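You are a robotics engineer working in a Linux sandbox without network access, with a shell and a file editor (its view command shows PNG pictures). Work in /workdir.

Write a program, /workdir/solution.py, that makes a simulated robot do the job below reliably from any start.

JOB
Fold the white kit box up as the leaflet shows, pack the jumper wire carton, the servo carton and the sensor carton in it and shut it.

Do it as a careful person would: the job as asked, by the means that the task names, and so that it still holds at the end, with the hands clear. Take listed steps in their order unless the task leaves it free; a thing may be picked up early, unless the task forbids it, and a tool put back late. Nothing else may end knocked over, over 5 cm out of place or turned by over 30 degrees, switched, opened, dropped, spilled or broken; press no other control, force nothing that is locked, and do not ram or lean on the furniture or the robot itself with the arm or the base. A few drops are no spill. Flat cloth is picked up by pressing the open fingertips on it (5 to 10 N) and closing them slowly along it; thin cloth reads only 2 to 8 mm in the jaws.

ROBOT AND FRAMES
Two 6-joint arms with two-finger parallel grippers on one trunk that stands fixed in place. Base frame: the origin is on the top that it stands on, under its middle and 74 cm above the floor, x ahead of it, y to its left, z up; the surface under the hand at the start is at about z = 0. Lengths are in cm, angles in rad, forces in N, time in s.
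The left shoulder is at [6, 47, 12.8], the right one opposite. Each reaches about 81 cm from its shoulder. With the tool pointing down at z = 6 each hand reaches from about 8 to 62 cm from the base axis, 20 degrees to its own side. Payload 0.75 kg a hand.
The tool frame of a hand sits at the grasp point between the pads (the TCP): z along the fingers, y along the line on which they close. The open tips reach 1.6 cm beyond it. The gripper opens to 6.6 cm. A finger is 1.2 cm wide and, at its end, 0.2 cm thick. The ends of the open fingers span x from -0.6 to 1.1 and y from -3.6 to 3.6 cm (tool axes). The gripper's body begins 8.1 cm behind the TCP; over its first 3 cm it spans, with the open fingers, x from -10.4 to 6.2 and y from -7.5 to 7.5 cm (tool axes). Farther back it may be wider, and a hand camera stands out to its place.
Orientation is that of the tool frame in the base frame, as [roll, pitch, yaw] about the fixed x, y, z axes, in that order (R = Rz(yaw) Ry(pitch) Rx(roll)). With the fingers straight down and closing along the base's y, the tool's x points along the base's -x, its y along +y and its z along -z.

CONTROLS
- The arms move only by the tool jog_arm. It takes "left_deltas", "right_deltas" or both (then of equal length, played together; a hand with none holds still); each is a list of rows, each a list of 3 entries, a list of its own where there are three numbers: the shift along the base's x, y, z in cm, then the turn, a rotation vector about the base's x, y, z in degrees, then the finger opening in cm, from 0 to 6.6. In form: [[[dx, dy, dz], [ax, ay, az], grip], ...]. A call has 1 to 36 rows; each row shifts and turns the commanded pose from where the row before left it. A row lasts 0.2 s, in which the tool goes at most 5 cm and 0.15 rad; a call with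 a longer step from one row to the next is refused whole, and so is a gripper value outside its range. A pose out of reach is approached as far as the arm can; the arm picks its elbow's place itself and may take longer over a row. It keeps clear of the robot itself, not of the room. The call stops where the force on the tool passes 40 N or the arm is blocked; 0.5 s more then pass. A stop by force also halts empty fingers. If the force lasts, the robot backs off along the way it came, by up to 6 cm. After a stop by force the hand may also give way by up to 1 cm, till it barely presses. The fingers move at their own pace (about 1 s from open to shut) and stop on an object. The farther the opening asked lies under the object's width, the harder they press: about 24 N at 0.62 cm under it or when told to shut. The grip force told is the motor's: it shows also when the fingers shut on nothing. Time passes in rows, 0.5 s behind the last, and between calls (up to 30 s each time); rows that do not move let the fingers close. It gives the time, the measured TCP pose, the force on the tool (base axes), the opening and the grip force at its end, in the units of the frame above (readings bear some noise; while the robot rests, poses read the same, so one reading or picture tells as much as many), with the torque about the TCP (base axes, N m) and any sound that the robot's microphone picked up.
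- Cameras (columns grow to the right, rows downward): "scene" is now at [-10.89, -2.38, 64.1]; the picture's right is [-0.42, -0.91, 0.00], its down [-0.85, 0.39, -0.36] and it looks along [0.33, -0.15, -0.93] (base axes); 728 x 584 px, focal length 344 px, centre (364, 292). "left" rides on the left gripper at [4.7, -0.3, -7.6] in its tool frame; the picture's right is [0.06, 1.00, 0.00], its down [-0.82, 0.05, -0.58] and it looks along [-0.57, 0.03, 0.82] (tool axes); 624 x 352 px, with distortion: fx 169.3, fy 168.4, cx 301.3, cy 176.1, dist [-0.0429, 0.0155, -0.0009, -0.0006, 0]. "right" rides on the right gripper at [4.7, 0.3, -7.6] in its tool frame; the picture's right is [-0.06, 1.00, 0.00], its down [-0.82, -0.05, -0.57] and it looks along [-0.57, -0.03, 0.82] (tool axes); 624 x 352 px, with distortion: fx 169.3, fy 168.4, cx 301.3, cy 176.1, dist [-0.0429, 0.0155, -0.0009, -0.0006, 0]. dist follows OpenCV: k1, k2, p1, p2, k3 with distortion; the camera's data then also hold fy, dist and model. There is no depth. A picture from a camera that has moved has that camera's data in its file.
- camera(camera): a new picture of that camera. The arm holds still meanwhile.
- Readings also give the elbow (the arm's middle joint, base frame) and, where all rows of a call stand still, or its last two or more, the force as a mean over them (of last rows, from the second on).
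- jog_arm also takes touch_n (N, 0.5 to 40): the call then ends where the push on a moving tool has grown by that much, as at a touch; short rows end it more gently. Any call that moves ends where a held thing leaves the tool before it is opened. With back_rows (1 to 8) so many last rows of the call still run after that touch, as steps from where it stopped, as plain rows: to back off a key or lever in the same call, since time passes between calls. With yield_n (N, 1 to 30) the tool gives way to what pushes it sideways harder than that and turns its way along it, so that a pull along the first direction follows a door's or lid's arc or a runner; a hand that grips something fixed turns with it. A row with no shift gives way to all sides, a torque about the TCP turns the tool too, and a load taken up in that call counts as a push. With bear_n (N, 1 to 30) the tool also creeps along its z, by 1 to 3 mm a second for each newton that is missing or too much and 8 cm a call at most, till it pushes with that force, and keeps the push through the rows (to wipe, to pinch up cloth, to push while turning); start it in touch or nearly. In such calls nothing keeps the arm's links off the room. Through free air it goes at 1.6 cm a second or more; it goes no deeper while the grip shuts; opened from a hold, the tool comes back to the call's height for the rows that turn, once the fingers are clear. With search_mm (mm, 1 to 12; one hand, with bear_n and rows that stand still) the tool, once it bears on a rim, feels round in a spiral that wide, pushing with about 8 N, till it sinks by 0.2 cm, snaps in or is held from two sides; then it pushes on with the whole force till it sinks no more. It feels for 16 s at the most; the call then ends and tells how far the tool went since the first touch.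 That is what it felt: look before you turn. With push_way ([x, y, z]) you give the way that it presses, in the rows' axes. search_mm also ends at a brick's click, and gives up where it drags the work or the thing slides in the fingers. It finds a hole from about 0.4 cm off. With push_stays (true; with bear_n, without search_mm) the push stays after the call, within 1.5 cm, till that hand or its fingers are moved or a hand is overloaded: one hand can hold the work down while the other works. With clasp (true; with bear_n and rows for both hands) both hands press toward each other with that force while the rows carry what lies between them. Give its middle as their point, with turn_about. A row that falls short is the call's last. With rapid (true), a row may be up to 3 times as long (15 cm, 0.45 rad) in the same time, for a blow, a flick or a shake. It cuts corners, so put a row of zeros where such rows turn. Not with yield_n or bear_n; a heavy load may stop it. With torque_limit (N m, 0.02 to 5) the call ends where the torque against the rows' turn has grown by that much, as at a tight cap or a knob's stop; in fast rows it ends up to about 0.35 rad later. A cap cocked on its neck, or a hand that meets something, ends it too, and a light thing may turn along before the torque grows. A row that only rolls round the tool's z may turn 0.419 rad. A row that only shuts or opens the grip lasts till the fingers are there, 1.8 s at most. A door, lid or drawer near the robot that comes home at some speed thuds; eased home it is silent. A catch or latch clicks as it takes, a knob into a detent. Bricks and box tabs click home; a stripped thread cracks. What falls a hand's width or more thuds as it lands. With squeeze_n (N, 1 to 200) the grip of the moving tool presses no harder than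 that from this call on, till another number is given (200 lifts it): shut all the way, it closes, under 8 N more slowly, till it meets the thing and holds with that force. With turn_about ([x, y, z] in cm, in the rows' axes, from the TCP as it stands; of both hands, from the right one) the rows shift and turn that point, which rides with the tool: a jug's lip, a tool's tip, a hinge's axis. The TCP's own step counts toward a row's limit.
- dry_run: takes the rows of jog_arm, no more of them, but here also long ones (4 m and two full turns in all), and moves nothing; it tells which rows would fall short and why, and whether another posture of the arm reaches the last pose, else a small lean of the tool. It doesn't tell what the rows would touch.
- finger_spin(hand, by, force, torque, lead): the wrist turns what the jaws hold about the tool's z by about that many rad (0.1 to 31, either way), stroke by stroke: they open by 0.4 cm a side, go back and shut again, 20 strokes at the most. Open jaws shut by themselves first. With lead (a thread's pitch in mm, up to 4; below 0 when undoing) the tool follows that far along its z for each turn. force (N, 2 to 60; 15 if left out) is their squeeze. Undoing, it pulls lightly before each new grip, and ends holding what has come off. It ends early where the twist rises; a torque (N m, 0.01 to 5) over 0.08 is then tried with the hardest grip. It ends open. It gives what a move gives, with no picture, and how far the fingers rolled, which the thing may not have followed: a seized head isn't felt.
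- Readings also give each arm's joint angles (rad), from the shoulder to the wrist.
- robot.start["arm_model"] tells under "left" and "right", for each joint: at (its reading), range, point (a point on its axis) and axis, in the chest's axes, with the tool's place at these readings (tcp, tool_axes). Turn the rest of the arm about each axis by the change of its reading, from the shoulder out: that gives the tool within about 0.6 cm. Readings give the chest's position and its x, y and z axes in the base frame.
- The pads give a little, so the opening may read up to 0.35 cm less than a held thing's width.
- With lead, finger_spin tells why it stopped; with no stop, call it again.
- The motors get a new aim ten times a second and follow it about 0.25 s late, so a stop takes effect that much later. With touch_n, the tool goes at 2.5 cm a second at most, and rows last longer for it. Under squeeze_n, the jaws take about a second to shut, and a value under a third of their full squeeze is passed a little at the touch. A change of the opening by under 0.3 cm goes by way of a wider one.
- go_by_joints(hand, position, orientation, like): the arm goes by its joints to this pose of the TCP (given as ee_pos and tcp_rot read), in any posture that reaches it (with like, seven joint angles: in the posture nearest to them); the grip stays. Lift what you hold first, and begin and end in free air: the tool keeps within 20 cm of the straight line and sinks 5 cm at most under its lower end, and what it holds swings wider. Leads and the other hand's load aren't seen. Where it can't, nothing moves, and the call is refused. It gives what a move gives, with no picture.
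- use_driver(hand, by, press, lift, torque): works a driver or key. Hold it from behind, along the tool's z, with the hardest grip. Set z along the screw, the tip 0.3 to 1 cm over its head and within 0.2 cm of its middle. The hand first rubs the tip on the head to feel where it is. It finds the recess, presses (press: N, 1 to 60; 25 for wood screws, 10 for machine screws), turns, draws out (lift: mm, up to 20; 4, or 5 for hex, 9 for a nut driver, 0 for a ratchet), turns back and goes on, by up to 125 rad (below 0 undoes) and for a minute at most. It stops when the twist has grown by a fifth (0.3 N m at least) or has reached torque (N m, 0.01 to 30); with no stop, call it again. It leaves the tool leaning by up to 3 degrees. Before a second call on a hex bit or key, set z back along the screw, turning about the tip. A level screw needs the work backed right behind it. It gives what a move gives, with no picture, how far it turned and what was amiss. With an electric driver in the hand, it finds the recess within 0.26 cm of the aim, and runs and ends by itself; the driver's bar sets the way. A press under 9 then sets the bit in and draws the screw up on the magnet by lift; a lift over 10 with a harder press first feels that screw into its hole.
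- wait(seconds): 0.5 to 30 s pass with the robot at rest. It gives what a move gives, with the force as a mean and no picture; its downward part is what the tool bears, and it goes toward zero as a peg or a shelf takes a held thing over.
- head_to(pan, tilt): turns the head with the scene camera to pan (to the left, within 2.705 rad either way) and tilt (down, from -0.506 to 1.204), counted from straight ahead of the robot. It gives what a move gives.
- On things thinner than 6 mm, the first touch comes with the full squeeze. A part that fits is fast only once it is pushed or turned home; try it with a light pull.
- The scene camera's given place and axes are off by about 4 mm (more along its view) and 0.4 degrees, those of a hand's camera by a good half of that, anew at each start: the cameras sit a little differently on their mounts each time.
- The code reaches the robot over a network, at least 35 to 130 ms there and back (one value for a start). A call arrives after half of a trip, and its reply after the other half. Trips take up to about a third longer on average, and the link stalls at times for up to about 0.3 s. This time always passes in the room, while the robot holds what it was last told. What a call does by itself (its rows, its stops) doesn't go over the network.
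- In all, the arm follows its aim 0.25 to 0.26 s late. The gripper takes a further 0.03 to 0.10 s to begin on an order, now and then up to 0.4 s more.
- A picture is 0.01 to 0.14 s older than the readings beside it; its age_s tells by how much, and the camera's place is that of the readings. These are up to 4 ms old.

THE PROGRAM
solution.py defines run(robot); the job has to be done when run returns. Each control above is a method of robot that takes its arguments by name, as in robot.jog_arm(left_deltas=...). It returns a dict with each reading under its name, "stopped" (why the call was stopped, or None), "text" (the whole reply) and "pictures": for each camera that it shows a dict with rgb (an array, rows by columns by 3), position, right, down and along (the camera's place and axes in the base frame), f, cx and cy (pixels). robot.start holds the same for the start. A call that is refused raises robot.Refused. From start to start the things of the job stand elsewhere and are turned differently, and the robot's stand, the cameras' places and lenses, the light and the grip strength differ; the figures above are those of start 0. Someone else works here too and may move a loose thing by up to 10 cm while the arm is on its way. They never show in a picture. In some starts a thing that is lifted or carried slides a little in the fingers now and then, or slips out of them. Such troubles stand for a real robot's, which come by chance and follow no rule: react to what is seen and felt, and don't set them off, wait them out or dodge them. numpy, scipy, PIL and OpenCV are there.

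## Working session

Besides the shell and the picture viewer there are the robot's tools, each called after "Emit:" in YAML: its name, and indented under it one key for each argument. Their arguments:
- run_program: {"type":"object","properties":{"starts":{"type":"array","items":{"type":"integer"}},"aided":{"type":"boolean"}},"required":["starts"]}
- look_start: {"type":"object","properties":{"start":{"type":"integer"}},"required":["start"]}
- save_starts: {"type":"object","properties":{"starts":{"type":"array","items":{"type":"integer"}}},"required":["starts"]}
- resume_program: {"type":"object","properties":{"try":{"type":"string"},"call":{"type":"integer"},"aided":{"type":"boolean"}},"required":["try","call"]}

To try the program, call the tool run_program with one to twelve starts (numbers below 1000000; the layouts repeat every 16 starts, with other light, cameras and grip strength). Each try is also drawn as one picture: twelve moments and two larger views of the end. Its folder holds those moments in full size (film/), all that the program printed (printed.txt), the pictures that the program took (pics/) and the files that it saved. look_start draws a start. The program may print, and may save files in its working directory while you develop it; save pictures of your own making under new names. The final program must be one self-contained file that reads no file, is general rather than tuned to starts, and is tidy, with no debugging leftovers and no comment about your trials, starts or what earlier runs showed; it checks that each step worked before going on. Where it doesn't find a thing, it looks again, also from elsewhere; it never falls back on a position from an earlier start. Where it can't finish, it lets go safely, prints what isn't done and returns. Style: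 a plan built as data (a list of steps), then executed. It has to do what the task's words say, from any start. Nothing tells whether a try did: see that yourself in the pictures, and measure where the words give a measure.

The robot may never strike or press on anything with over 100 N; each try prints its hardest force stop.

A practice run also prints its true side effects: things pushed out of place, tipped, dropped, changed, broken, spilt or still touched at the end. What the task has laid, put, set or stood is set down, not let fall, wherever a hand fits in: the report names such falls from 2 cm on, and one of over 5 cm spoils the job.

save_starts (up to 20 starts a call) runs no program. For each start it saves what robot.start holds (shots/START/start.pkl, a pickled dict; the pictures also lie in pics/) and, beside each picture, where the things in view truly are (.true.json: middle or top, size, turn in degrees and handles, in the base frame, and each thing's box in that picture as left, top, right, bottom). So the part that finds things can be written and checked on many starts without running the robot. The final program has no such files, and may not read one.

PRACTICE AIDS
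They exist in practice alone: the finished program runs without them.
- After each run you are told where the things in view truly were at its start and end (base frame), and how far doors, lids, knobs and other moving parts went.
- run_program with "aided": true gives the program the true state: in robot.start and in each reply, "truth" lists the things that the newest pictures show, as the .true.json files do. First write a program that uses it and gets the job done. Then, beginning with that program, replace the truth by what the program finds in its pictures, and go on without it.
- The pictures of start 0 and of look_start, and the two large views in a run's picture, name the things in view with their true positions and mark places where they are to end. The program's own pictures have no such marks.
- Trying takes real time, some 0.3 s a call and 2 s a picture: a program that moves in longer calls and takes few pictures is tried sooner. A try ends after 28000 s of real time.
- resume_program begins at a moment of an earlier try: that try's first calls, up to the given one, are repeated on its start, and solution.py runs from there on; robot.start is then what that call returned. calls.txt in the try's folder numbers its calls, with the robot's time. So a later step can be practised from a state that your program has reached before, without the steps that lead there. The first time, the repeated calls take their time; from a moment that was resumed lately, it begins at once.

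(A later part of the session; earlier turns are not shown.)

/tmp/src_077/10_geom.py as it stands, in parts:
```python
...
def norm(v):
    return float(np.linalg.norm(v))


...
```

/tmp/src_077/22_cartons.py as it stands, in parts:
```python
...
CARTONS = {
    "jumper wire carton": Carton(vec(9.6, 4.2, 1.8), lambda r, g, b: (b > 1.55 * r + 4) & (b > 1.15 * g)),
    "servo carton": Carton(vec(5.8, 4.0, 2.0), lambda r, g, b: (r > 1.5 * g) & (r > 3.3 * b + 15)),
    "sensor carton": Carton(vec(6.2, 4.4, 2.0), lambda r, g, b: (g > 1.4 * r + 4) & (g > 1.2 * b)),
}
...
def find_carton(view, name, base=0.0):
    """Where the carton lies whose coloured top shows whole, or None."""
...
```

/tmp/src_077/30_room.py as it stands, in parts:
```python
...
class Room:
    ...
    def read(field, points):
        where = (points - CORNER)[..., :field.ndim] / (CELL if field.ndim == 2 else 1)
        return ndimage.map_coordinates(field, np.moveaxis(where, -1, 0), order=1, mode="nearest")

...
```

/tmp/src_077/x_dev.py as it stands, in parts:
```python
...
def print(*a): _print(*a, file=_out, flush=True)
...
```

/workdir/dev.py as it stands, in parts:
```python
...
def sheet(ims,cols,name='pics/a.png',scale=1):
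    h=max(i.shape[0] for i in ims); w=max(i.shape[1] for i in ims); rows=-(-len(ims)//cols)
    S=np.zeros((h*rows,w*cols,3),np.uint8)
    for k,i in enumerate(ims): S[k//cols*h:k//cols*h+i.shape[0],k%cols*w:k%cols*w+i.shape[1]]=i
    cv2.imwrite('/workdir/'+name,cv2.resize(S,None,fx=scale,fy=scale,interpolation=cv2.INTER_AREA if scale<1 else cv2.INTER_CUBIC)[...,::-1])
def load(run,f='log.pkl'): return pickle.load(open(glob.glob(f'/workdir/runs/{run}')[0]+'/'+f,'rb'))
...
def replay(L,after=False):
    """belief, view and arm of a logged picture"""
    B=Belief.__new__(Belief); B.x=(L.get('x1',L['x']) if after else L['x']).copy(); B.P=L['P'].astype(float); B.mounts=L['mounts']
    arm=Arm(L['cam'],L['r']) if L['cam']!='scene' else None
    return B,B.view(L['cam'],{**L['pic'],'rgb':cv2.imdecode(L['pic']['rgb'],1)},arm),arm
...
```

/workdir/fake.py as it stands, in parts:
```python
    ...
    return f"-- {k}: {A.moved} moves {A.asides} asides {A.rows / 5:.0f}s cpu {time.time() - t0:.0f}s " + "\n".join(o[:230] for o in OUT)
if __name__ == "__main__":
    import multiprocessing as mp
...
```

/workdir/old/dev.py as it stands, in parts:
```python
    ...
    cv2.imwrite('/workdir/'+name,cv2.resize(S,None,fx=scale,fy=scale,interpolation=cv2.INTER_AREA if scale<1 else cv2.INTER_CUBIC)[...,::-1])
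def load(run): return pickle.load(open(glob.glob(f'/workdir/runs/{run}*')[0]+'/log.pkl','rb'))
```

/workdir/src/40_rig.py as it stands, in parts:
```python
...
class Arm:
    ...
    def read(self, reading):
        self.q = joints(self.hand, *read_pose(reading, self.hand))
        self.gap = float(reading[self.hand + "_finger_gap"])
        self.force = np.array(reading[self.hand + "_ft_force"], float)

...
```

View /workdir/runs/077_start73/film.png

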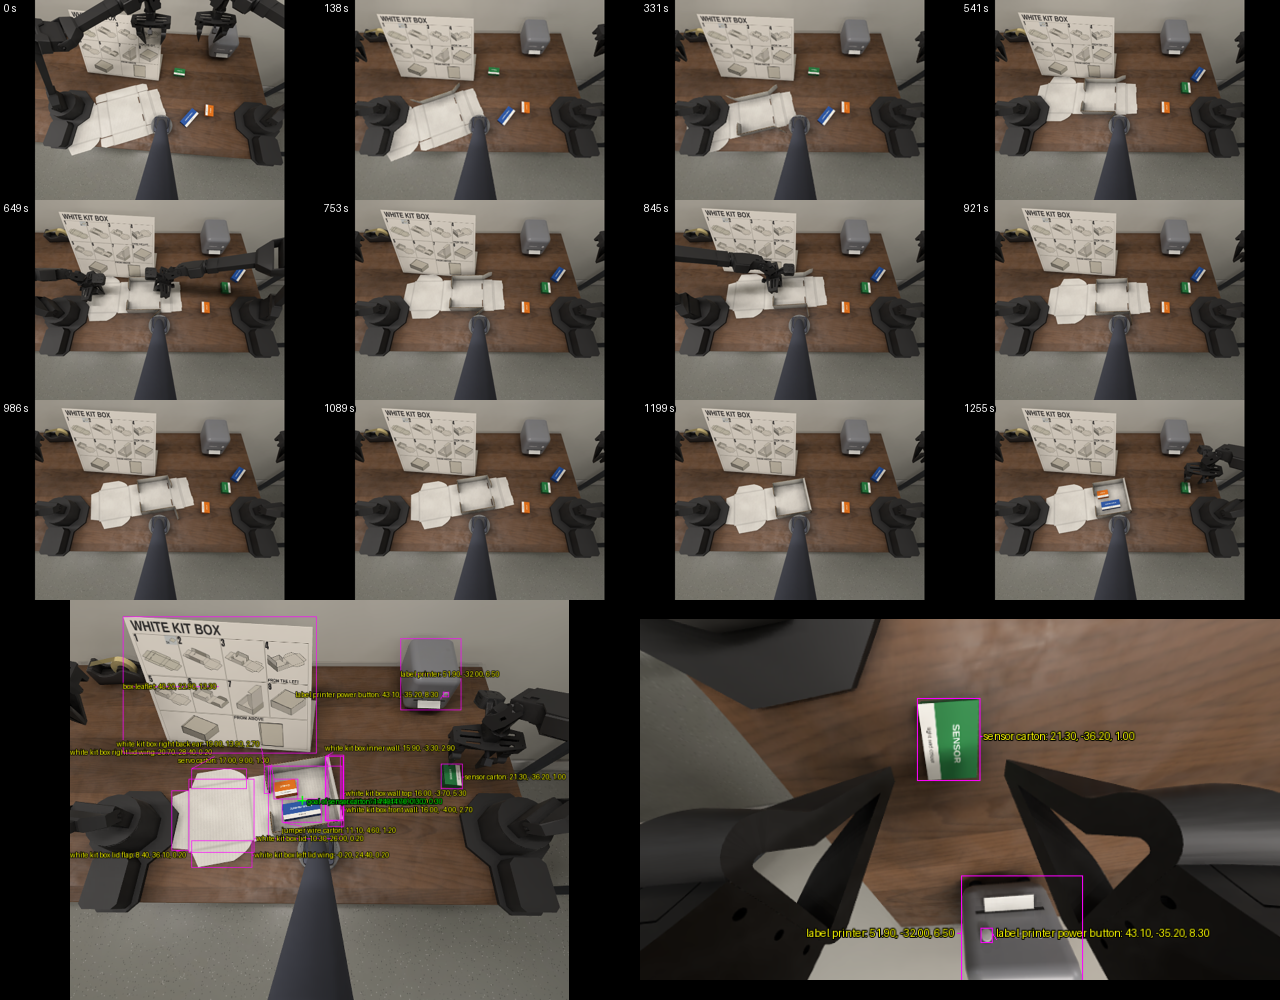

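```bash
cd /workdir && cat src/22_cartons.py; grep -nE 'near |aside|^plan|^Trouble|^==' runs/077_start73/out.txt | cut -c1-190; grep -hE '   near ' runs/077*/out.txt | grep -c None;  grep -hE '   near ' runs/077*/out.txt | wc -l; grep -E '   near ' runs/077_start77/out.txt
```

```text
# ---------------------------------------------------------------- the cartons

Carton = namedtuple("Carton", "size coloured")
Lying = namedtuple("Lying", "p yaw")
CARTONS = {
    "jumper wire carton": Carton(vec(9.6, 4.2, 1.8), lambda r, g, b: (b > 1.55 * r + 4) & (b > 1.15 * g)),
    "servo carton": Carton(vec(5.8, 4.0, 2.0), lambda r, g, b: (r > 1.5 * g) & (r > 3.3 * b + 15)),
    "sensor carton": Carton(vec(6.2, 4.4, 2.0), lambda r, g, b: (g > 1.4 * r + 4) & (g > 1.2 * b)),
}
STRIPE = 0.29  # the share of a carton's width that is white


def find_carton(view, name, base=0.0):
    """Where the carton lies whose coloured top shows whole, or None."""
    size, coloured = CARTONS[name]
    top, best = base + size[2], (0.9, None)
    count, blobs, stats, _ = cv2.connectedComponentsWithStats(coloured(*view.smooth.transpose(2, 0, 1)).astype(np.uint8))
    for k in np.flatnonzero(stats[1:, cv2.CC_STAT_AREA] > 40) + 1:
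        rows, columns = np.nonzero(blobs == k)
        light = view.smooth[rows, columns].max(1)
        uv = np.c_[columns, rows][light > 0.76 * np.percentile(light, 70)]
        points = view.ground(uv.astype(float), top)
        middle, (length, width), yaw = cv2.minAreaRect(points[:, :2].astype(np.float32))
        if width > length:
            length, width, yaw = width, length, yaw + 90
        middle, across = vec(*middle, top), turn(Z, yaw) @ Y
        grain = norm(middle - view.p) / view.f
        beside = middle + np.outer((1, -1), across * size[1] / 2)[:, None] + np.outer((-0.4, 0.4), np.cross(Z, across) * size[0])
        white = view.colours(view.pixels(beside)).min(2).mean(1)
        miss = abs(length + grain - size[0]) + abs(width + grain - (1 - STRIPE) * size[1])
        if miss < best[0]:
            best = (miss, Lying(middle + across * np.sign(white[0] - white[1]) * STRIPE * size[1] / 2 - size[2] * Z, yaw))
    return best[1]


def shows_cartons(view, box):
    """Whether the colour of any carton shows inside the box's walls."""
    inside = np.zeros(view.smooth.shape[:2], np.uint8)
    corners = box.at([(u, v, 2) for u in (-7, 7) for v in (-7, 7.5)])
    cv2.fillConvexPoly(inside, cv2.convexHull(view.pixels(corners).astype(np.int32)), 1)
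    return sum(carton.coloured(*view.smooth[inside > 0].T).sum() for carton in CARTONS.values()) > 60
9:plan the far side sq 0.4 cost 168 room 0.4 move [0. 0. 0.] legs []
10:== the far side worth=2.5 hinge=[9.15 0.   0.15] yaw=90 lean=26 hand=left
33:plan the near side sq 0.4 cost 107 room 1.1 move [  6.   2. -21.] legs [5]
40:plan the near side sq 0.4 cost 47 room 1.1 move [0. 0. 0.] legs []
41:== the near side worth=2.5 hinge=[-9.15  0.    0.15] yaw=90 lean=26 hand=left
60:plan the near back ear sq 0.4 cost 120 room 0.9 move [-6.  2. 14.] legs [4]
68:plan the near back ear sq 0.4 cost 71 room 1.0 move [0. 0. 0.] legs []
69:== the near back ear worth=2.5 flip=1 hand=left
80:plan the far back ear sq 0.4 cost 86 room 1.1 move [  6.   2. -14.] legs [4]
87:plan the far back ear sq 0.4 cost 28 room 1.2 move [0. 0. 0.] legs []
88:== the far back ear worth=2.5 flip=1 hand=left
99:plan the far front ear sq 1.8 cost 1016 room 1.1 move [  2. -20.   7.] legs [9, 4]
100:   aside jumper wire carton right 180 0 Lying(p=array([ 31., -45.,   0.]), yaw=np.float64(140.30242919921875))
101:   near None [5.4, -13.5, 0.9] -39.0
102:Trouble with the far front ear: the jumper wire carton isn't where it was.
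108:plan the far front ear sq 1.8 cost 1016 room 1.1 move [  2. -20.   7.] legs [9, 4]
109:   aside jumper wire carton right 180 0 Lying(p=array([ 31., -45.,   0.]), yaw=np.float64(140.57892227172852))
110:   near Lying(p=array([  6.1 , -13.64,   0.  ]), yaw=140.2293586730957) [5.4, -13.5, 0.9] -39.0
117:plan the far front ear sq 1.8 cost 975 room 1.1 move [  2. -20.   7.] legs [9, 4]
118:   aside sensor carton right 0 0 Lying(p=array([ 22., -36.,   0.]), yaw=np.float64(174.3225326538086))
119:   near Lying(p=array([32.34, -8.  ,  0.  ]), yaw=84.0728988647461) [31.8, -8.1, 1.0] -96.0
126:plan the far front ear sq 1.8 cost 950 room 1.1 move [  2. -20.   7.] legs [9, 4]
134:plan the far front ear sq 0.4 cost 285 room 0.9 move [-2. -6.  0.] legs [4]
142:plan the far front ear sq 0.4 cost 329 room 1.1 move [ 0. -8.  7.] legs [2, 5]
150:plan the far front ear sq 0.4 cost 272 room 0.9 move [-2. -6.  0.] legs [4]
158:plan the far front ear sq 0.4 cost 230 room 0.7 move [-2. -2.  0.] legs [2]
162:Trouble with the far front ear: a move was stopped (stopped in row 3 (right hand): the force on the tool passed its limit at 40 N (the readings are from after the stop); the commanded po
168:plan the far front ear sq 0.4 cost 199 room 1.1 move [-2. -6.  0.] legs [4]
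177:plan the far front ear sq 0.4 cost 152 room 1.0 move [-2. -2.  0.] legs [2]
187:plan the far front ear sq 0.4 cost 186 room 0.9 move [-2. -2.  0.] legs [2]
195:plan the far front ear sq 0.4 cost 198 room 1.2 move [-2. -6.  7.] legs [4]
200:Trouble with the far front ear: a move was stopped (stopped in row 8 (left hand): the force on the tool passed its limit at 40 N (the readings are from after the stop); the commanded pos
206:plan the far front ear sq 0.4 cost 184 room 1.3 move [-2. -6.  7.] legs [4]
216:plan the far front ear sq 0.4 cost 205 room 1.1 move [-2. -4.  7.] legs [3]
226:plan the far front ear sq 0.4 cost 223 room 1.1 move [-2. -4.  7.] legs [3]
234:plan the far front ear sq 0.4 cost 268 room 1.0 move [-4.  0.  0.] legs [3]
241:plan the far front ear sq 0.4 cost 232 room 1.2 move [-4. -2.  0.] legs [3]
248:plan the far front ear sq 0.4 cost 117 room 0.7 move [0. 0. 0.] legs []
249:== the far front ear worth=2.5 flip=1 hand=right
259:plan the near front ear sq 0.4 cost 219 room 1.1 move [ 0. -2. 14.] legs [3]
268:plan the near front ear sq 0.4 cost 104 room 0.8 move [0. 0. 0.] legs []
269:== the near front ear worth=2.5 flip=1 hand=right
274:Trouble with the near front ear: the fingers have missed the card.
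279:plan the near front ear sq 0.4 cost 132 room 0.8 move [0. 0. 0.] legs []
280:== the near front ear worth=2.5 flip=1 hand=right
285:Trouble with the near front ear: the fingers have missed the card.
290:plan the near front ear sq 0.4 cost 155 room 0.8 move [0. 0. 0.] legs []
291:== the near front ear worth=2.5 flip=1 hand=right
301:plan the front wall sq 0.4 cost 110 room 0.7 move [0. 0. 0.] legs []
302:== the front wall worth=2.3 yaw=180 hand=right
315:plan the inner wall sq 0.4 cost 113 room 0.7 move [0. 0. 0.] legs []
316:== the inner wall worth=2.1 yaw=180 hand=right
335:plan the jumper wire carton sq 0.4 cost 82 room 1.3 move [-2.  2.  0.] legs [2]
342:plan the jumper wire carton sq 0.4 cost 30 room 1.3 move [0. 0. 0.] legs []
343:== the jumper wire carton worth=2.5 hand=right flip=0 end=0 lean=0
344:   near Lying(p=array([ 30.49, -44.79,   0.  ]), yaw=140.7917938232422) [30.0, -45.0, 0.9] -39.0
352:plan the servo carton sq 0.4 cost 30 room 1.3 move [0. 0. 0.] legs []
353:== the servo carton worth=2.1 hand=right flip=0 end=180 lean=22
354:   near Lying(p=array([ 10.47, -23.8 ,   0.  ]), yaw=173.7469711303711) [9.8, -23.6, 1.0] 174.0
362:plan the sensor carton sq 0.4 cost 30 room 1.3 move [0. 0. 0.] legs []
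363:== the sensor carton worth=2.5 hand=right flip=0 end=0 lean=0
364:   near None [21.3, -36.2, 1.0] -6.0
365:Trouble with the sensor carton: the sensor carton isn't where it was.
370:plan the sensor carton sq 0.4 cost 55 room 1.3 move [0. 0. 0.] legs []
371:== the sensor carton worth=2.5 hand=right flip=0 end=0 lean=0
372:   near None [21.3, -36.2, 1.0] -6.0
373:Trouble with the sensor carton: the sensor carton isn't where it was.
4
49
   near Lying(p=array([ 11.72, -16.31,   0.  ]), yaw=119.61713600158691) [11.3, -16.4, 0.9] -61.0
   near None [3.4, -23.7, 1.0] -140.0
   near Lying(p=array([  5.41, -27.59,   0.  ]), yaw=39.84334182739258) [4.9, -27.4, 1.0] -140.0
   near Lying(p=array([ 32.11, -15.53,   0.  ]), yaw=161.60498046875) [31.7, -15.8, 1.0] 161.0
```

```bash
cd /workdir && cat src/x_dev.py | head -94; cat dev.py
```

```text
# ================= DEV ONLY
import pickle, copy, os, traceback, time as _time
np.set_printoptions(precision=2, suppress=True, linewidth=200)
_out = open("out.txt", "w")
_print = print
def print(*a): _print(*a, file=_out, flush=True)
TN={'front wall':'front','wall top':'top','inner wall':'inner','back wall':'back','lid flap':'flap','right lid wing':'right wing','left lid wing':'left wing'}
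SHORT={'front':'F','top':'T','inner':'I','back':'B','lid':'L','flap':'P','right side':'Sr','left side':'Sl','right front ear':'fr','left front ear':'fl','right back ear':'br','left back ear':'bl','right wing':'Wr','left wing':'Wl'}
MAXT = 6
UNTIL = None
_Room = Room.__init__
def _room(s, table, heights): s.given = (table, heights.astype(np.float16)); _Room(s, table, heights)
Room.__init__ = _room
class Job(Job):
    def __init__(s, robot):
        s.robot = robot; s.log = []; s.hist = []; s.true = {}; s.things = {}; s.tilt = 0; s.calls = 0; s.shown = {}; s.fresh = set()
        t = robot.start["time_s"]; s.resumed = t > 1; globals()["A"] = s
        if s.resumed:
            import glob
            H = min((h for f in glob.glob("/workdir/states/*.pkl") for h in pickle.load(open(f, "rb"))),
                    key=lambda h: abs(h[0] - t) * 0.01 + np.abs(h[2] - np.r_[robot.start["left_ee_pos"], robot.start["right_ee_pos"]]).sum() + h[3] * -1e-13)
            s.hist = [H]; print("resumed", H[0], t); s.restore(H[1]); s.reply = robot.start
        else:
            super().__init__(robot)
        s.note(robot.start)
    def begin(s):
        if not s.resumed: super().begin(); s.mark(); s.show("begun")
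    def dump(s):
        d = {k: v for k, v in s.__dict__.items() if k not in ("robot", "log", "hist", "reply", "arms", "belief", "room", "resumed")}
        d["arms"] = {h: {**a.__dict__, "aim": tuple(a.aim)} for h, a in s.arms.items()}; d["belief"] = s.belief.__dict__
        def plain(v):
            if isinstance(v, tuple) and hasattr(v, "_fields"): return ("NT", type(v).__name__, [plain(x) for x in v])
            if isinstance(v, dict): return {k: plain(x) for k, x in v.items()}
            if isinstance(v, list): return [plain(x) for x in v]
            return v
        return {**copy.deepcopy(plain(d)), "room": s.room.given}
    def restore(s, d):
        def rich(v):
            if isinstance(v, tuple) and len(v) == 3 and isinstance(v[0], str) and v[0] == "NT": return globals()[v[1]](*[rich(x) for x in v[2]])
            if isinstance(v, dict): return {k: rich(x) for k, x in v.items()}
            if isinstance(v, list): return [rich(x) for x in v]
            return v
        d = rich(copy.deepcopy(d)); s.arms = {}; table, heights = d.pop("room"); s.room = Room(table, heights.astype(float))
        for h, a in d.pop("arms").items():
            s.arms[h] = Arm.__new__(Arm); s.arms[h].__dict__.update(a); s.arms[h].aim = Pose(*a["aim"])
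        s.belief = Belief.__new__(Belief); s.belief.__dict__.update(d.pop("belief")); s.__dict__.update(d)
        s.mishaps = defaultdict(list, s.mishaps); s.shunned = Counter(s.shunned); s.troubles = 0
    def mark(s): s.hist.append((s.reply["time_s"], s.dump(), np.r_[s.reply["left_ee_pos"], s.reply["right_ee_pos"]], _time.time()))
    def locate(s, *a): super().locate(*a); s.mark()
    def note(s, r):
        for t in r.get("truth", []):
            k = t["name"].replace("white kit box ", ""); k = TN.get(k, k)
            if k == "white kit box": s.true.update(x=t["centre"][0], y=t["centre"][1], yaw=t["yaw"]); s.tilt = t["tilt"]
            elif k in FOLDS: s.true[k] = t["now"]
            else: s.things[k] = t
    def call(s, control, **a):
        s.calls += 1; r = super().call(control, **a); s.note(r)
        extra = [l for l in r.get("text", "").split("\n") if l and not l.startswith(("time_s", "left_", "right_", "chest", "head", "left joints", "right joints", "stops so far", "truth"))]
        if extra and control != "camera": print("   !", r.get("time_s"), [e[:110] for e in extra])
        if control == "camera":
            cam = a["camera"]; pic = dict(r["pictures"][cam]); pic["rgb"] = cv2.imencode(".jpg", pic["rgb"], [cv2.IMWRITE_JPEG_QUALITY, 97, cv2.IMWRITE_JPEG_SAMPLING_FACTOR, cv2.IMWRITE_JPEG_SAMPLING_FACTOR_444])[1]
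            s.log.append(dict(cam=cam, n=s.calls, pic=pic, r={k: v for k, v in s.reply.items() if k not in ("pictures", "truth", "text")}, true=dict(s.true), things=dict(s.things), x=s.belief.x.copy(), P=s.belief.P.astype(np.float32), mounts=s.belief.mounts))
        return r
    def say(s, *a): print(*a)
    def errs(s):
        B = s.belief; e = {k: (B.x[B.KEYS.index(k)] - v + 180) % 360 - 180 for k, v in s.true.items()}
        if not e: return "(%.1f,%.1f,%.0f)" % tuple(B.x[:3])
        return "err(%.2f,%.2f,%.1f) " % tuple(e.get(k, 0) for k in ("x", "y", "yaw")) + " ".join(f"{SHORT[k]}{v:+.0f}" for k, v in e.items() if k in FOLDS and abs(v) > 3)
    def sighted(s, S, votes):
        L = s.log[-1]; L.update(x1=s.belief.x.copy(), uv=S.uv.astype(np.float32), good=S.good)
        print(f"   look#{s.calls} {L['cam'][0]} {sum(S.found.values())}/{sum(S.shown.values())} bad={(votes[S.view.cover(s.box)] < 0).sum() / (1 + np.abs(votes[S.view.cover(s.box)]).sum()):.2f} d={(L['x1'] - L['x'])[:3].round(1)}", s.errs())
    troubles = 0
    def show(s, tag, *hs, finger=None):
        if tag == "trouble":
            s.troubles += 1
            if s.troubles > MAXT: s.show("last trouble", *hs); raise RuntimeError("enough")
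        txt = ""; b = s.site; T = s.true; old = s.shown
        for h in hs:
            txt += f" |{h[0]} {s.fingertip(h, finger).round(2)} F={(s.arms[h].force @ b.R).round().astype(int)} g={s.arms[h].gap:.2f}"
        print(f"#{s.calls} {s.reply['time_s']:.0f}s {tag} ({T.get('x')},{T.get('y')},{T.get('yaw')},t{s.tilt})", " ".join(f"{SHORT[k]}={v:.0f}" for k, v in T.items() if k in FOLDS and abs(v - old.get(k, 0)) > 1.5), txt)
        s.shown = {k: (v if abs(v - old.get(k, 0)) > 1.5 else old.get(k, 0)) for k, v in T.items()}
    def rooms(s, tag, h, poses):
        o = other(h); print("   room", tag, "hands %.1f room %.1f spare %.2f low %.1f" % (min(between_hands({h: p, o: s.pose(o)}) for p in poses), s.room.for_hand(h, poses)[0], min(spare(joints(h, p.p, p.R)) for p in poses), min(gripper(p).points[:, 2].min() for p in poses)), "tip", tip_of(poses[-1]))
_attempt = attempt
def attempt(job, steps):
    if UNTIL and UNTIL in str(steps[0]): raise RuntimeError("until")
    _attempt(job, steps)
_run = run
def run(robot):
    try: _run(robot)
    except Exception: print("\n".join(l for l in traceback.format_exc().split("\n") if "~~" not in l and "^^" not in l)[-900:])
    A.show("END"); print(A.true)
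    pickle.dump(A.log, open("log.pkl", "wb")); pickle.dump(A.hist, open("state.pkl", "wb"))
import pickle,sys,glob,json,time
exec("".join(l for f in sorted(glob.glob('/workdir/src/[0-9][0-9]_*.py')) for l in open(f) if not l.endswith("# REAL\n")))
np.set_printoptions(precision=2,suppress=True,linewidth=200)
SHORT={'front':'F','top':'T','inner':'I','back':'B','lid':'L','flap':'P','right side':'Sr','left side':'Sl','right front ear':'fr','left front ear':'fl','right back ear':'br','left back ear':'bl','right wing':'Wr','left wing':'Wl'}
def sheet(ims,cols,name='pics/a.png',scale=1):
    h=max(i.shape[0] for i in ims); w=max(i.shape[1] for i in ims); rows=-(-len(ims)//cols)
    S=np.zeros((h*rows,w*cols,3),np.uint8)
    for k,i in enumerate(ims): S[k//cols*h:k//cols*h+i.shape[0],k%cols*w:k%cols*w+i.shape[1]]=i
    cv2.imwrite('/workdir/'+name,cv2.resize(S,None,fx=scale,fy=scale,interpolation=cv2.INTER_AREA if scale<1 else cv2.INTER_CUBIC)[...,::-1])
def load(run,f='log.pkl'): return pickle.load(open(glob.glob(f'/workdir/runs/{run}')[0]+'/'+f,'rb'))
def start(s): return pickle.load(open(f'/workdir/shots/{s}/start.pkl','rb'))
def replay(L,after=False):
    """belief, view and arm of a logged picture"""
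    B=Belief.__new__(Belief); B.x=(L.get('x1',L['x']) if after else L['x']).copy(); B.P=L['P'].astype(float); B.mounts=L['mounts']
    arm=Arm(L['cam'],L['r']) if L['cam']!='scene' else None
    return B,B.view(L['cam'],{**L['pic'],'rgb':cv2.imdecode(L['pic']['rgb'],1)},arm),arm
def wire(view,box,col=(0,255,0),im=None):
    im=view.rgb.copy() if im is None else im
    for n in NAMES:
        c=box.corners(n); P=np.vstack([np.linspace(a,b,20) for a,b in zip(c,np.roll(c,-1,0))]); ok=view.local(P)[:,2]>1; uv=np.clip(view.pixels(P),-3000,3000).astype(int)
        for k in range(len(P)-1):
            if ok[k] and ok[k+1]: cv2.line(im,tuple(map(int,uv[k])),tuple(map(int,uv[k+1])),col,1)
    return im
def pic(L,after=True):
    B,v,_=replay(L,after); im=wire(v,B.box); cv2.putText(im,f"#{L['n']}",(5,20),0,0.6,(255,255,0),2); return im
def pics(run,ns,cols=2,scale=1):
    log=load(run); sheet([pic(min(log,key=lambda L:abs(L['n']-n))) for n in ns],cols,scale=scale)
def errs(B,T,lim=3):
    e={k:(B.x[B.KEYS.index(k)]-v+180)%360-180 for k,v in T.items()}
    return "(%.2f,%.2f,%.1f) "%tuple(e.get(k,0) for k in("x","y","yaw"))+" ".join(f"{SHORT[k]}{v:+.0f}" for k,v in e.items() if k in FOLDS and abs(v)>lim)
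def room_of(run):
    t,h=load(run,'state.pkl')[0][1]['room']; return Room(t,h.astype(float))
```

```bash
cd /workdir && cat > t17.py <<'EOF'
exec(open('dev.py').read())
import re
# hand pictures taken just before a grasp: find by 'near' lines
def cases(pattern):
    for d in sorted(glob.glob(f'runs/{pattern}')):
        try: log=pickle.load(open(d+'/log.pkl','rb'))
        except Exception: continue
        for L in log:
            if L['cam']=='scene' or 'x1' in L: continue
            B,v,arm=replay(L)
            p=np.array(L['r'][L['cam']+'_ee_pos'])
            for n in CARTONS:
                t=L['things'].get(n)
                if t and norm(np.array(t['centre'][:2])-p[:2])<3.5 and L['r'][L['cam']+'_finger_gap']>6: yield d[5:],L,v,n,t
if __name__=='__main__':
    ims=[];E=[];N=0
    for run,L,v,n,t in cases(sys.argv[1]):
        f=find_carton(v,n); N+=1
        if f is None:
            print(run,L['n'],n); im=v.rgb.copy(); ims.append(im[:250,150:480])
        else: E.append([*(f.p[:2]-t['centre'][:2]),(f.yaw-t['yaw']+90)%180-90])
    E=np.array(E); print(N,len(ims),E.mean(0),E.std(0),np.abs(E-E.mean(0)).max(0))
    if ims: sheet(ims[:8],4)
EOF
python3 t17.py '07[347]*'
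```

```text
073_start35 288 servo carton
073_start41 658 sensor carton
074_start51 303 servo carton
074_start58 358 sensor carton
077_start73 145 jumper wire carton
077_start73 496 sensor carton
077_start73 501 sensor carton
149 7 [ 0.18 -0.    0.02] [0.43 0.21 0.56] [1.06 0.81 1.36]
```

```bash
cd /workdir && RUN=077 W=170 T=400 ./last 79 'grep -v look#' | head -70
```

```text
== /workdir/runs/077_start79
plan the far side sq 0.4 cost 359 room 2.1 move [  4. -30.  21.] legs [10, 7]
   aside servo carton right 0 0 Lying(p=array([ 40., -48.,   0.]), yaw=np.float64(70.87151145935059))
   near Lying(p=array([  4.01, -12.53,   0.  ]), yaw=116.31081199645996) [3.8, -12.8, 1.0] -64.0
#31 74s gripped (1.4,18.8,-9.0,t0)   |r [  7.02 -30.49   0.51] F=[-1  5 13] g=3.82
#34 82s down (1.4,18.8,-9.0,t0)   |r [ 47.9  -60.11   0.62] F=[1 0 9] g=3.82
   others [0.38, 0.38]
   find 0.38 [  1.7  18.8 351.2] 
   look#37 s 180/429 bad=0.00 d=[ 0. -0.  0.] err(0.27,-0.04,0.2) 
#37 88s located (1.4,18.8,-9.0,t0)  
plan the far side sq 0.4 cost 264 room 2.2 move [  4. -30.  21.] legs [10, 7]
   aside sensor carton right 180 0 Lying(p=array([ 22., -36.,   0.]), yaw=np.float64(67.5626449584961))
   near Lying(p=array([18.35,  0.02,  0.  ]), yaw=67.93798065185547) [18.1, -0.1, 1.0] -112.0
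#40 100s gripped (1.4,18.8,-9.0,t0)   |r [ 19.14 -16.03   0.58] F=[1 6 9] g=4.22
#43 107s down (1.4,18.8,-9.0,t0)   |r [ 28.52 -51.08   0.7 ] F=[ 1  0 18] g=4.22
   others [0.39, 0.39]
   find 0.39 [  1.7  18.8 351.2] 
   look#46 s 179/430 bad=0.00 d=[ 0. -0.  0.] err(0.27,-0.05,0.2) 
#46 113s located (1.4,18.8,-9.0,t0)  
plan the far side sq 0.4 cost 159 room 2.2 move [  4. -30.  21.] legs [10, 8]
   look#48 l 30/198 bad=0.00 d=[ 0.  -0.   0.1] err(0.29,-0.06,0.3) 
   strayed? 0.27 0.27
#53 130s carried (6.4,2.1,-8.0,t0)   |l [ 10.3  -12.74   0.16] F=[-8 14 13] g=0.00
   find 0.71 [  6.7   2.2 351.2] 
   look#56 s 339/404 bad=0.00 d=[-0.8  1.5  0.8] err(0.25,0.05,0.0) 
#56 138s located (6.6,2.2,-8.0,t0)  
plan the far side sq 0.4 cost 90 room 2.3 move [  8. -14.  21.] legs [8]
   look#58 l 48/318 bad=0.00 d=[ 0.1 -0.  -0.3] err(0.34,0.04,-0.3) 
   strayed? 0.66 0.66
   ! 155.9 ["right hand out of reach, approached as far as the arm can: row 23 (row 23: the arm would meet the robot's body"]
   look#66 r 48/277 bad=0.02 d=[ 0. -0.  0.] err(0.45,0.04,-0.2) 
   strayed? 0.47 0.47
   ! 162.6 ['stopped in row 2 (left hand): the force on the tool passed its limit at 49 N (the readings are from after the ']
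Trouble with the far side: a move was stopped (stopped in row 2 (left hand): the force on the tool passed its limit at 49 N (the readings are from after the stop); the co
#71 163s trouble (6.7,1.9,-8.0,t0)   |l [ 2.03 21.92  0.31] F=[-2 -4  1] g=0.00 |r [ 2.08 -5.2   0.76] F=[ 3 -8  0] g=0.00
   find 0.74 [  7.    2.2 351.8] 
   leads [ 0.    0.    0.43  0.32 -0.66]
   look#80 s 280/406 bad=0.01 d=[ 0.1 -0.3  0.7] err(0.31,-0.02,0.5) Sr+19
#80 182s located (6.7,2.0,-8.0,t0)  
plan the far side sq 0.4 cost 91 room 2.3 move [  8. -14.  21.] legs [8]
   look#82 l 60/319 bad=0.00 d=[ 0.1 -0.  -0.3] err(0.38,-0.05,0.2) Sr+19
   strayed? 0.59 0.59
   look#88 r 12/272 bad=0.08 d=[0.1 0.1 0.2] err(0.43,0.01,0.4) Sr+19
   strayed? 0.43 0.43
   ! 204.9 ['stopped in row 5 (left hand): the force on the tool passed its limit at 40 N (the readings are from after the ']
Trouble with the far side: a move was stopped (stopped in row 5 (left hand): the force on the tool passed its limit at 40 N (the readings are from after the stop); the co
#92 205s trouble (7.8,0.4,-4.0,t0)   |l [ 1.5  20.48  0.28] F=[-1 -7 -3] g=0.00 |r [ 3.64 -6.43  0.73] F=[  0 -10   3] g=0.00
   find 0.73 [  7.6   0.5 355.4] 
   leads [ 0.   -0.61 -0.01 -0.33 -0.74]
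   look#101 s 292/405 bad=0.01 d=[ 1.  -1.6  4.1] err(0.19,0.05,0.6) Sr+19
#101 223s located (7.9,0.4,-4.0,t0)  
plan the far side sq 0.4 cost 70 room 2.3 move [  8. -10.  21.] legs [6]
   look#103 l 70/309 bad=0.00 d=[ 0.1  0.  -0.2] err(0.28,0.09,0.4) Sr+19
   look#110 r 110/376 bad=0.05 d=[-0.  0.  0.] err(0.23,0.01,0.4) Sr+19
   ! 247.5 ['stopped in row 3 (left hand): the force on the tool passed its limit at 40 N (the readings are from after the ']
Trouble with the far side: a move was stopped (stopped in row 3 (left hand): the force on the tool passed its limit at 40 N (the readings are from after the stop); the co
#117 248s trouble (8.1,0.0,-3.0,t0)   |l [ 1.84 19.89  0.25] F=[-1 -5 -1] g=0.00 |r [  4.05 -17.07   0.74] F=[0 0 1] g=0.00
   find 0.75 [  8.1   0.  356.4] 
   leads [ 0.   -0.53  0.05 -0.17 -0.65]
   look#126 s 290/406 bad=0.01 d=[ 0.2 -0.5  0.8] err(0.20,-0.01,0.2) Sr+18
#126 264s located (8.1,0.0,-3.0,t0)  
plan the far side sq 0.4 cost 92 room 2.3 move [  6. -12.  14.] legs [7]
   look#128 l 73/309 bad=0.00 d=[ 0.1  0.  -0.2] err(0.30,0.03,0.0) Sr+18
   look#135 r 109/378 bad=0.05 d=[-0.  0. -0.] err(0.27,-0.06,0.0) Sr+18
   ! 290.5 ['stopped in row 5 (left hand): the force on the tool passed its limit at 40 N (the readings are from after the ']
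Trouble with the far side: a move was stopped (stopped in row 5 (left hand): the force on the tool passed its limit at 40 N (the readings are from after the stop); the co
#142 290s trouble (8.9,-1.3,0.0,t0)   |l [ 1.79 18.62  0.21] F=[  1 -10   1] g=0.00 |r [  5.72 -18.12   0.6 ] F=[ -6 -14  22] g=0.00
   find 0.75 [  8.9  -1.  360. ] 
   leads [ 0.   -0.56  0.06 -0.14 -0.66]
   look#151 s 262/405 bad=0.01 d=[ 0.2 -1.   2.3] err(-0.24,-0.00,-0.7) Sr+16
```

View /workdir/pics/a.png

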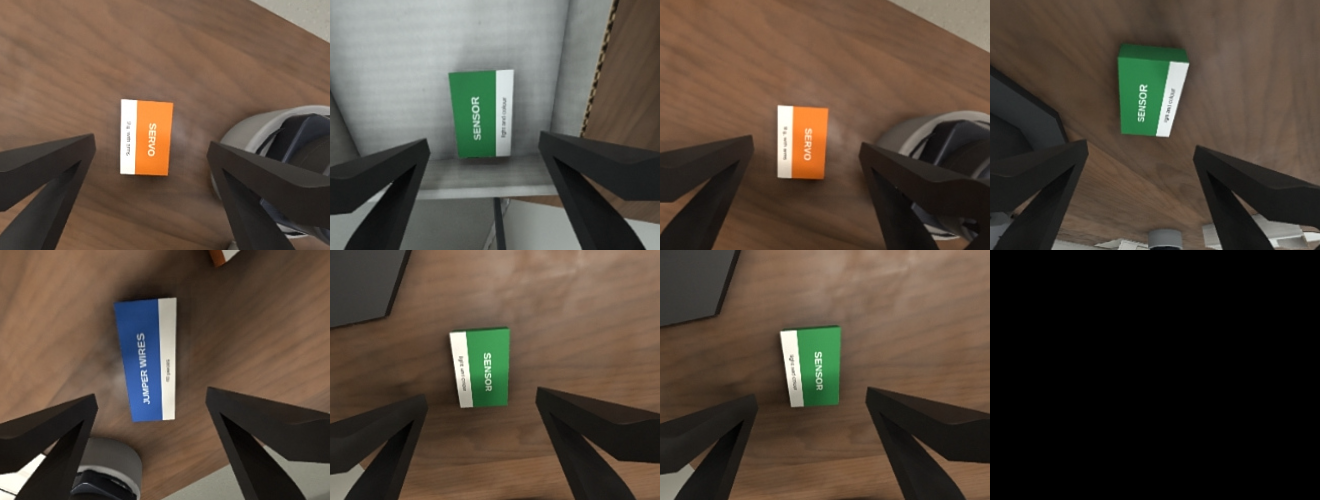

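```bash
cd /workdir && RUN=077 W=150 T=400 ./last 79 'grep -v strayed' | sed -n '76,112p'; python3 - <<'EOF'
exec(open('dev.py').read())
log=load('077_start79'); ims=[]
for n in (56,80,126):
    L=min(log,key=lambda L:abs(L['n']-n)); B,v,_=replay(L,True); ims.append(np.hstack([v.rgb[170:430,130:450]]))
sheet(ims,3,'pics/b.png',1.4)
EOF
```

```text
   ! 330.5 ['stopped in row 3 (left hand): the force on the tool passed its limit at 40 N (the readings are from after the ']
Trouble with the far side: a move was stopped (stopped in row 3 (left hand): the force on the tool passed its limit at 40 N (the readings are from aft
#163 330s trouble (9.1,-1.5,1.0,t0)   |l [ 1.88 21.74  0.25] F=[-3 -5 -2] g=0.00 |r [ 2.36 -5.65  0.64] F=[ 0 -6  0] g=0.00
   find 0.71 [  9.2  -1.4 361.9] 
   leads [ 0.   -0.59  0.13 -0.21 -0.74]
   look#172 s 294/405 bad=0.01 d=[ 0.7 -0.6  2.1] err(0.21,-0.04,0.1) Sr+15
#172 348s located (9.1,-1.5,1.0,t0)  
plan the far side sq 0.4 cost 105 room 2.5 move [  4. -16.   0.] legs [10]
   aside sensor carton right 180 -22 Lying(p=array([ 34., -33.,   0.]), yaw=np.float64(157.45940399169922))
   near Lying(p=array([ 21.91, -36.11,   0.  ]), yaw=67.24530792236328) [21.7, -36.0, 1.0] -113.0
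#175 359s gripped (9.1,-1.5,1.0,t0)   |r [ 11.58 -34.76   0.64] F=[ 0 -1  6] g=4.23
#178 367s down (9.1,-1.5,1.0,t0)   |r [ 24.18 -31.84   0.72] F=[-1  1  8] g=4.23
   find 0.77 [  9.3  -1.5 361.1] 
   look#181 s 293/405 bad=0.01 d=[ 0. -0. -0.] err(0.22,-0.04,0.1) Sr+15
#181 376s located (9.1,-1.5,1.0,t0)  
plan the far side sq 0.4 cost 65 room 2.5 move [  4. -16.   0.] legs [10]
   look#183 r 8/244 bad=0.03 d=[-0.  0.  0.] err(0.21,-0.02,0.1) Sr+15
   strayed? 0.63 0.63
#187 392s carried (12.4,-15.2,0.0,t0)   |r [  5.43 -13.2    0.56] F=[-9 -9 14] g=0.01
   find 0.71 [ 12.8 -15.  361.1] 
   look#190 s 271/405 bad=0.01 d=[-0.6  2.3 -0.8] err(0.23,0.03,0.3) Sr+14
#190 399s located (12.5,-15.3,0.0,t0)  
plan the far side sq 0.4 cost 51 room 1.1 move [0. 0. 0.] legs []
== the far side worth=2.4 hinge=[ 9.15 -4.    0.15] yaw=-90 lean=26 hand=right
   look#192 l 31/155 bad=0.05 d=[ 0.   0.1 -0.1] err(0.28,0.08,0.1) Sr+14
   strayed? 0.59 0.59
   look#200 r 137/271 bad=0.01 d=[-0.1 -0.1  0.1] err(0.10,-0.01,0.2) Sr+14
   touch [ 0.63 -0.11 -0.11]
#202 421s pressed (12.6,-15.4,0.0,t0)   |r [14.23 -3.82  0.01] F=[17  5  7] g=6.59 |l [-3.9  -3.71  0.11] F=[-7  7 23] g=0.00
   leads [0.   0.98]
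   look#207 r 145/326 bad=0.02 d=[ 0.  -0.1 -0.4] err(0.14,0.00,-0.2) 
#207 430s scooped (12.6,-15.4,0.0,t0) Sr=94 
#208 433s over -9.1 (12.6,-15.4,0.0,t0) Sr=143 br=-15 fr=-15  |r [ 6.21 -3.93  2.63] F=[ 8 -5 19] g=2.14
#209 433s over -6.6 (12.6,-15.4,0.0,t0) Sr=146 br=-24 fr=-24  |r [ 6.09 -3.93  2.51] F=[ 8 -2 20] g=2.16
#210 434s over -4.0 (12.6,-15.4,0.0,t0) Sr=148 br=-30 fr=-30  |r [ 6.02 -3.92  2.34] F=[11 -2 19] g=2.22
#211 435s over -1.5 (12.6,-15.4,0.0,t0) Sr=150 br=-39 fr=-39  |r [ 5.88 -3.92  2.23] F=[ 7 -4 17] g=2.21
#212 436s over 4.1 (12.6,-15.4,0.0,t0) Sr=157 br=-62 fr=-62  |r [ 5.73 -3.91  1.89] F=[11  3 15] g=2.27
```

View /workdir/pics/b.png

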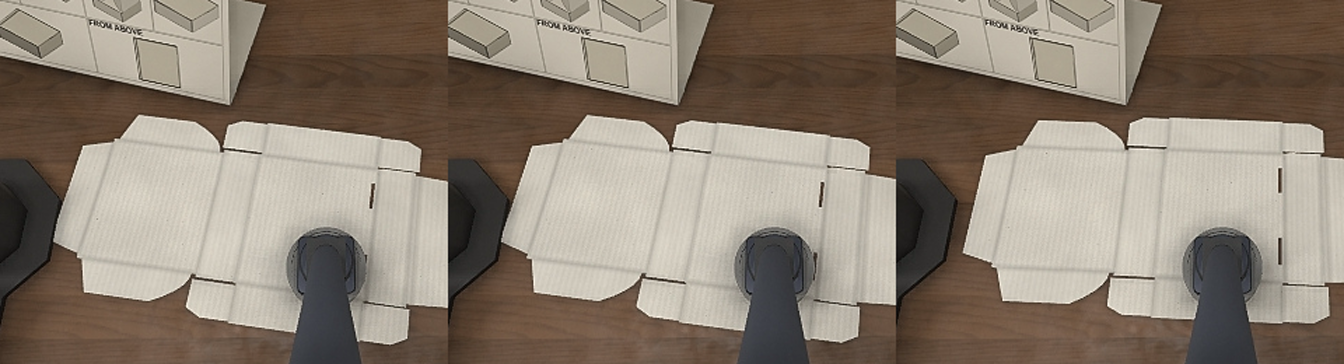

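```bash
cd /workdir && cat src/50_hands.py; grep -h 'carried' runs/07[347]*/out.txt | grep '|.*|' | sed 's/\[[^]]*\] F/F/g' | cut -c1-110 | head -30
```

```text
# ---------------------------------------------------------------- the hands at work

def other(hand):
    return HANDS[hand == HANDS[0]]


def lifted(pose, height, grip=None):
    return Pose(pose.p + height * Z, pose.R, pose.grip if grip is None else grip)


def sweep(hand, a, b):
    """Poses from a to b with the fingertips going straight and the wrist turning as its joints allow."""
    qa, qb = (joints(hand, pose.p, pose.R) for pose in (a, b))
    n = max(1, math.ceil(max(norm(tip_of(b) - tip_of(a)) / 4, np.abs(qb - qa)[3:].max() / 0.3)))
    axes = [chain(hand, qa + (qb - qa) * (k + 1) / n).R for k in range(n - 1)] + [b.R]
    return [Pose(tip - R @ TIP, R, b.grip) for tip, R in zip(np.linspace(tip_of(a), tip_of(b), n + 1)[1:], axes)]


def carried(pose, old, new):
    """The pose that stands to the new box as the given one does to the old."""
    return Pose(new.at(old.own(pose.p)), new.R @ old.R.T @ pose.R, pose.grip)


def parked(hand, grip=OPEN):
    return Pose(vec(22, -45 * SIDE[hand], 25), slant(180), grip)


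class Hands(Rig):
    """The robot's hands, kept clear of each other and of what stands on the table."""

    def __init__(self, robot):
        super().__init__(robot)
        self.room, self.cartons = Room(np.ones(GROUND.shape[:2], bool), np.zeros(GROUND.shape[:2])), {}

    @property
    def site(self):
        return Site(self.box)

    def fingertip(self, hand, way=None):
        """Where the fingertips are at the box: their middle, or the tip of the finger on that side."""
        pose, site = self.pose(hand), self.site
        across = pose.R[:, 1] * (0 if way is None else np.sign(pose.R[:, 1] @ site.R @ way))
        return site.own(tip_of(pose) + self.arms[hand].gap / 2 * across)

    def clearance(self, hand, pose, things=()):
        return min(between_hands({hand: pose, other(hand): self.pose(other(hand))}), off_things(hand, pose, things),
                   self.room.for_hand(hand, [pose])[0], 1.2 + gripper(pose).points[:, 2].min())

    def travel(self, hand, goal):
        """Takes a free hand to a pose, by the shortest of several ways that leaves it room."""
        def room(pose):
            return min(self.clearance(hand, pose._replace(grip=grip), things) for grip in {now.grip, goal.grip})

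        now, things = self.pose(hand), panel_solids(self.box) + [carton_solid(*one) for one in self.cartons.items()]
        need = min(2.0, room(now) - 0.3, room(goal) - 0.3)
        if self.clearance(hand, goal) < -0.2:
            self.rooms("goal", hand, [goal])  # DEV
            raise Trouble(f"the {hand} hand has no room where it has to go")
        ways = []
        for height, back in itertools.product((0, 9, 13, 18, 26), (0 * X, 8 * SIDE[hand] * Y, 16 * SIDE[hand] * Y, -9 * X)):
            ends = [lifted(pose, max(0, height - tip_of(pose)[2])) for pose in (now, goal)]
            middle = [pose._replace(p=pose.p - back) for pose in ends if back.any()]
            stops = [now, ends[0], *middle, ends[1], goal]
            ways.append([pose for a, b in zip(stops, stops[1:]) if norm(a.p - b.p) > 0.01 for pose in sweep(hand, a, b)] + [goal])
        best = (-99, None)
        for way in sorted(ways, key=lambda way: len(trace(now, way, 4))):
            least = 99
            for pose in trace(now, way, 2):
                least = min(least, room(pose))
                if least <= best[0]:
                    break
            else:
                best = (least, way)
                if least >= need:
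                    break
        if best[0] < min(need, 0.4):
            self.rooms("way", hand, trace(now, best[1], 2))  # DEV
            raise Trouble(f"the {hand} hand has no free way")
        self.move({hand: best[1]}, step=4)
        if not self.arms[hand].known:
            self.anchor(hand)
            self.move({hand: [goal]})

    def stroke(self, hand, *path, step=1.0, push=None, lead=1.0, **options):
        """Moves a hand that touches the work."""
        if min(self.clearance(hand, pose) for pose in path) < min(-0.2, self.clearance(hand, self.pose(hand)) - 0.2):
            self.rooms("work", hand, path)  # DEV
            raise Trouble(f"the {hand} hand has no room for its work")
        self.move({hand: path}, step, {hand: push} if push is not None else None, lead, free=False, **options)

    def assume(self, shape, doubt=4):
        for name, angle in shape.items():
            self.belief.expect(name, angle, doubt if angle else 1)

    def look(self, camera, shapes=(), view=None, slide=0.25):
        """Refines what is believed from a picture. The box may have slid, and may have taken one of the shapes.
        Gives the share of its edges that were found in place."""
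        view = view or self.view(camera)
        votes = self.room.evidence(view)
        if len(shapes) > 1:
            covers = [view.cover(self.box.folded(shape)) for shape in shapes]
            scores = np.array([votes[cover].sum() for cover in covers])
            leads = (scores - scores[0]) / [np.abs(votes[cover ^ covers[0]]).sum() + 150 for cover in covers]
            self.say("   leads", leads)  # DEV
            self.assume(shapes[max(np.flatnonzero(leads > 0.25), key=lambda k: scores[k], default=0)], 5)
        vague = {name: (angle, doubt) for name, angle in self.box.folds.items() if (doubt := self.belief.doubt(name)) > 7}
        self.belief.loosen({"x": slide, "y": slide, "yaw": 3.5 * slide})
        if vague:
            self.belief.see(camera, view, self.arms.get(camera))
        for name, (angle, doubt) in reversed(vague.items()):
            offsets = np.arange(-14, 15) * doubt / 5
            scores = [votes[view.cover(self.box.folded({name: angle + off}))].sum() - abs(off) / 2 for off in offsets]
            self.belief.expect(name, angle + offsets[np.argmax(scores)], 4)
        sight = self.belief.see(camera, view, self.arms.get(camera))
        self.sighted(sight, votes)  # DEV
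        return sum(sight.found.values()) / (sum(sight.shown.values()) + 1)

    def survey(self):
        return Survey(self.view("scene"), robot_bodies({hand: self.pose(hand) for hand in HANDS}))

    def has_strayed(self):
        """Whether the head sees the box elsewhere than it is believed to be."""
        survey = self.survey()
        here, near = (survey.find_box(self.box, *search)[0] for search in ((0.8, (-2, 0, 2)), (12, range(-30, 31, 3))))
        self.say(f"   strayed? {here:.2f} {near:.2f}")  # DEV
        return near > 1.15 * here + 0.04

    def hover(self, hand, pose, height):
        """Takes a hand above a pose at the box and looks; gives that pose as it then seems."""
        box = self.box
        self.travel(hand, lifted(pose, height))
        if self.look(hand) < 0.22 and self.has_strayed():
            raise Trouble("the box isn't where it was")
        return carried(pose, box, self.box)

    def land(self, hand, pose):
        """Sets the fingertips down gently from a little above."""
        self.stroke(hand, *[lifted(pose, height) for height in (1, 0.3, 0, 0)], push=-2 * Z)

    def press(self, hand, pose, brace=None, force=18):
        """Sets the fingertips down on a pose at the box and leaves them pressing, and bracing it that way."""
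        self.land(hand, self.hover(hand, pose, 2.5))
        self.lean_on(hand, force)
        if brace is not None:
            self.bear(hand, self.site.R @ brace)

    def lean_on(self, hand, force):
        """Presses down with so much, as far as the arm's strain allows."""
        for _ in range(6):
            felt = self.arms[hand].force
            missing = min(force - felt[2], 32 - norm(felt))
            if missing < 2:
                return
            self.bear(hand, -min(missing, 8) * Z)

    def pinch(self, hand, pose):
        """Shuts the fingers on card at a pose at the box."""
        pose = self.hover(hand, pose, 4)
        self.stroke(hand, pose, *[pose._replace(grip=0)] * 5)
        self.show("pinched", hand)  # DEV
        if not self.has_card(hand):
            raise Trouble("the fingers have missed the card")

    def has_card(self, hand):
        return 0.07 < self.arms[hand].gap < 1.5

    def strain(self):
        return max(norm(arm.force) for arm in self.arms.values())

    def lift(self, hand, height=3.0):
        self.stroke(hand, lifted(self.pose(hand), height))

    def park(self, hand):
        if norm(self.pose(hand).p - parked(hand).p) > 3:
            self.travel(hand, parked(hand, self.arms[hand].aim.grip))

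    def back_off(self, hand):
        """Lets go of what the hand holds or presses on, and draws it back along its fingers."""
        pose = self.pose(hand)
        if tip_of(pose)[2] < 16 and self.arms[hand].gap > 0.07:
            pose = pose._replace(grip=min(OPEN, self.arms[hand].gap + 1.5))
        if tip_of(pose)[2] < 16:
            self.move({hand: [pose] * 3 + [pose._replace(p=pose.p - 3 * pose.R[:, 2] + 1.5 * Z)]}, 1.0, free=False)
#37 82s carried (19.7,-3.7,9.0,t0)   |l F=[-2 10  3] g=0.01 |r F=[11  1 -5] g=0.00
#47 99s carried (19.0,-17.7,-163.0,t0)   |r F=[10  3  3] g=0.00 |l F=[ -4 -18  12] g=0.00
#84 186s carried (6.1,-11.6,12.0,t0)   |l F=[-1 15 12] g=0.00 |r F=[7 6 3] g=0.00
#29 58s carried (17.8,-18.9,-162.0,t0)   |r F=[10  5 -4] g=0.00 |l F=[-9 15  9] g=0.00
#44 100s carried (18.6,-17.8,-163.0,t0)   |r F=[ 8  3 -1] g=0.00 |l F=[ -3 -18  10] g=0.00
#39 79s carried (27.3,7.1,-11.0,t0)   |l F=[13 -2  3] g=0.00 |r F=[ -7 -14  16] g=0.01
#74 172s carried (5.3,-11.9,12.0,t0)   |l F=[ 4 14 12] g=0.00 |r F=[ 3 11  2] g=0.01
#30 58s carried (17.4,-19.0,-162.0,t0)   |r F=[ 9  5 -1] g=0.00 |l F=[-10  15  10] g=0.00
#173 408s carried (4.3,0.2,1.0,t0) Sl=84  |l F=[-3  8  3] g=0.02 |r F=[-14  -3  11] g=0.00
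#189 444s carried (4.7,-8.9,2.0,t0)   |l F=[ 0 10  3] g=0.02 |r F=[ 4 12  5] g=0.00
#37 82s carried (19.0,1.3,16.0,t0)   |l F=[-1  9 -1] g=0.01 |r F=[14  2  0] g=0.00
#52 117s carried (19.1,-5.6,9.0,t0)   |l F=[-7 12  8] g=0.01 |r F=[9 2 3] g=0.00
#28 55s carried (15.5,5.2,0.0,t0)   |l F=[  4 -10   6] g=0.02 |r F=[  3 -14  13] g=0.02
#219 622s carried (16.2,7.9,1.0,t0)   |l F=[-2  9  6] g=0.00 |r F=[ 5 12 -2] g=0.00
#235 654s carried (16.2,7.8,1.0,t0)   |l F=[-1 10  5] g=0.00 |r F=[ 9 13  8] g=0.00
#278 741s carried (17.3,6.5,1.0,t0) fl=-140  |l F=[-2  8  3] g=0.01 |r F=[ 6 16  7] g=0.00
#293 773s carried (17.5,6.0,0.0,t0)   |l F=[-1 12  7] g=0.01 |r F=[ 4 10  3] g=0.00
#308 806s carried (18.2,4.7,1.0,t0)   |l F=[-2  9  6] g=0.01 |r F=[ 5 10  4] g=0.00
#361 942s carried (16.4,2.2,10.0,t0) fr=79 Sr=92  |l F=[ 3 -6 -5] g=0.02 |r F=[ -8 -12  12] g=0.00
```

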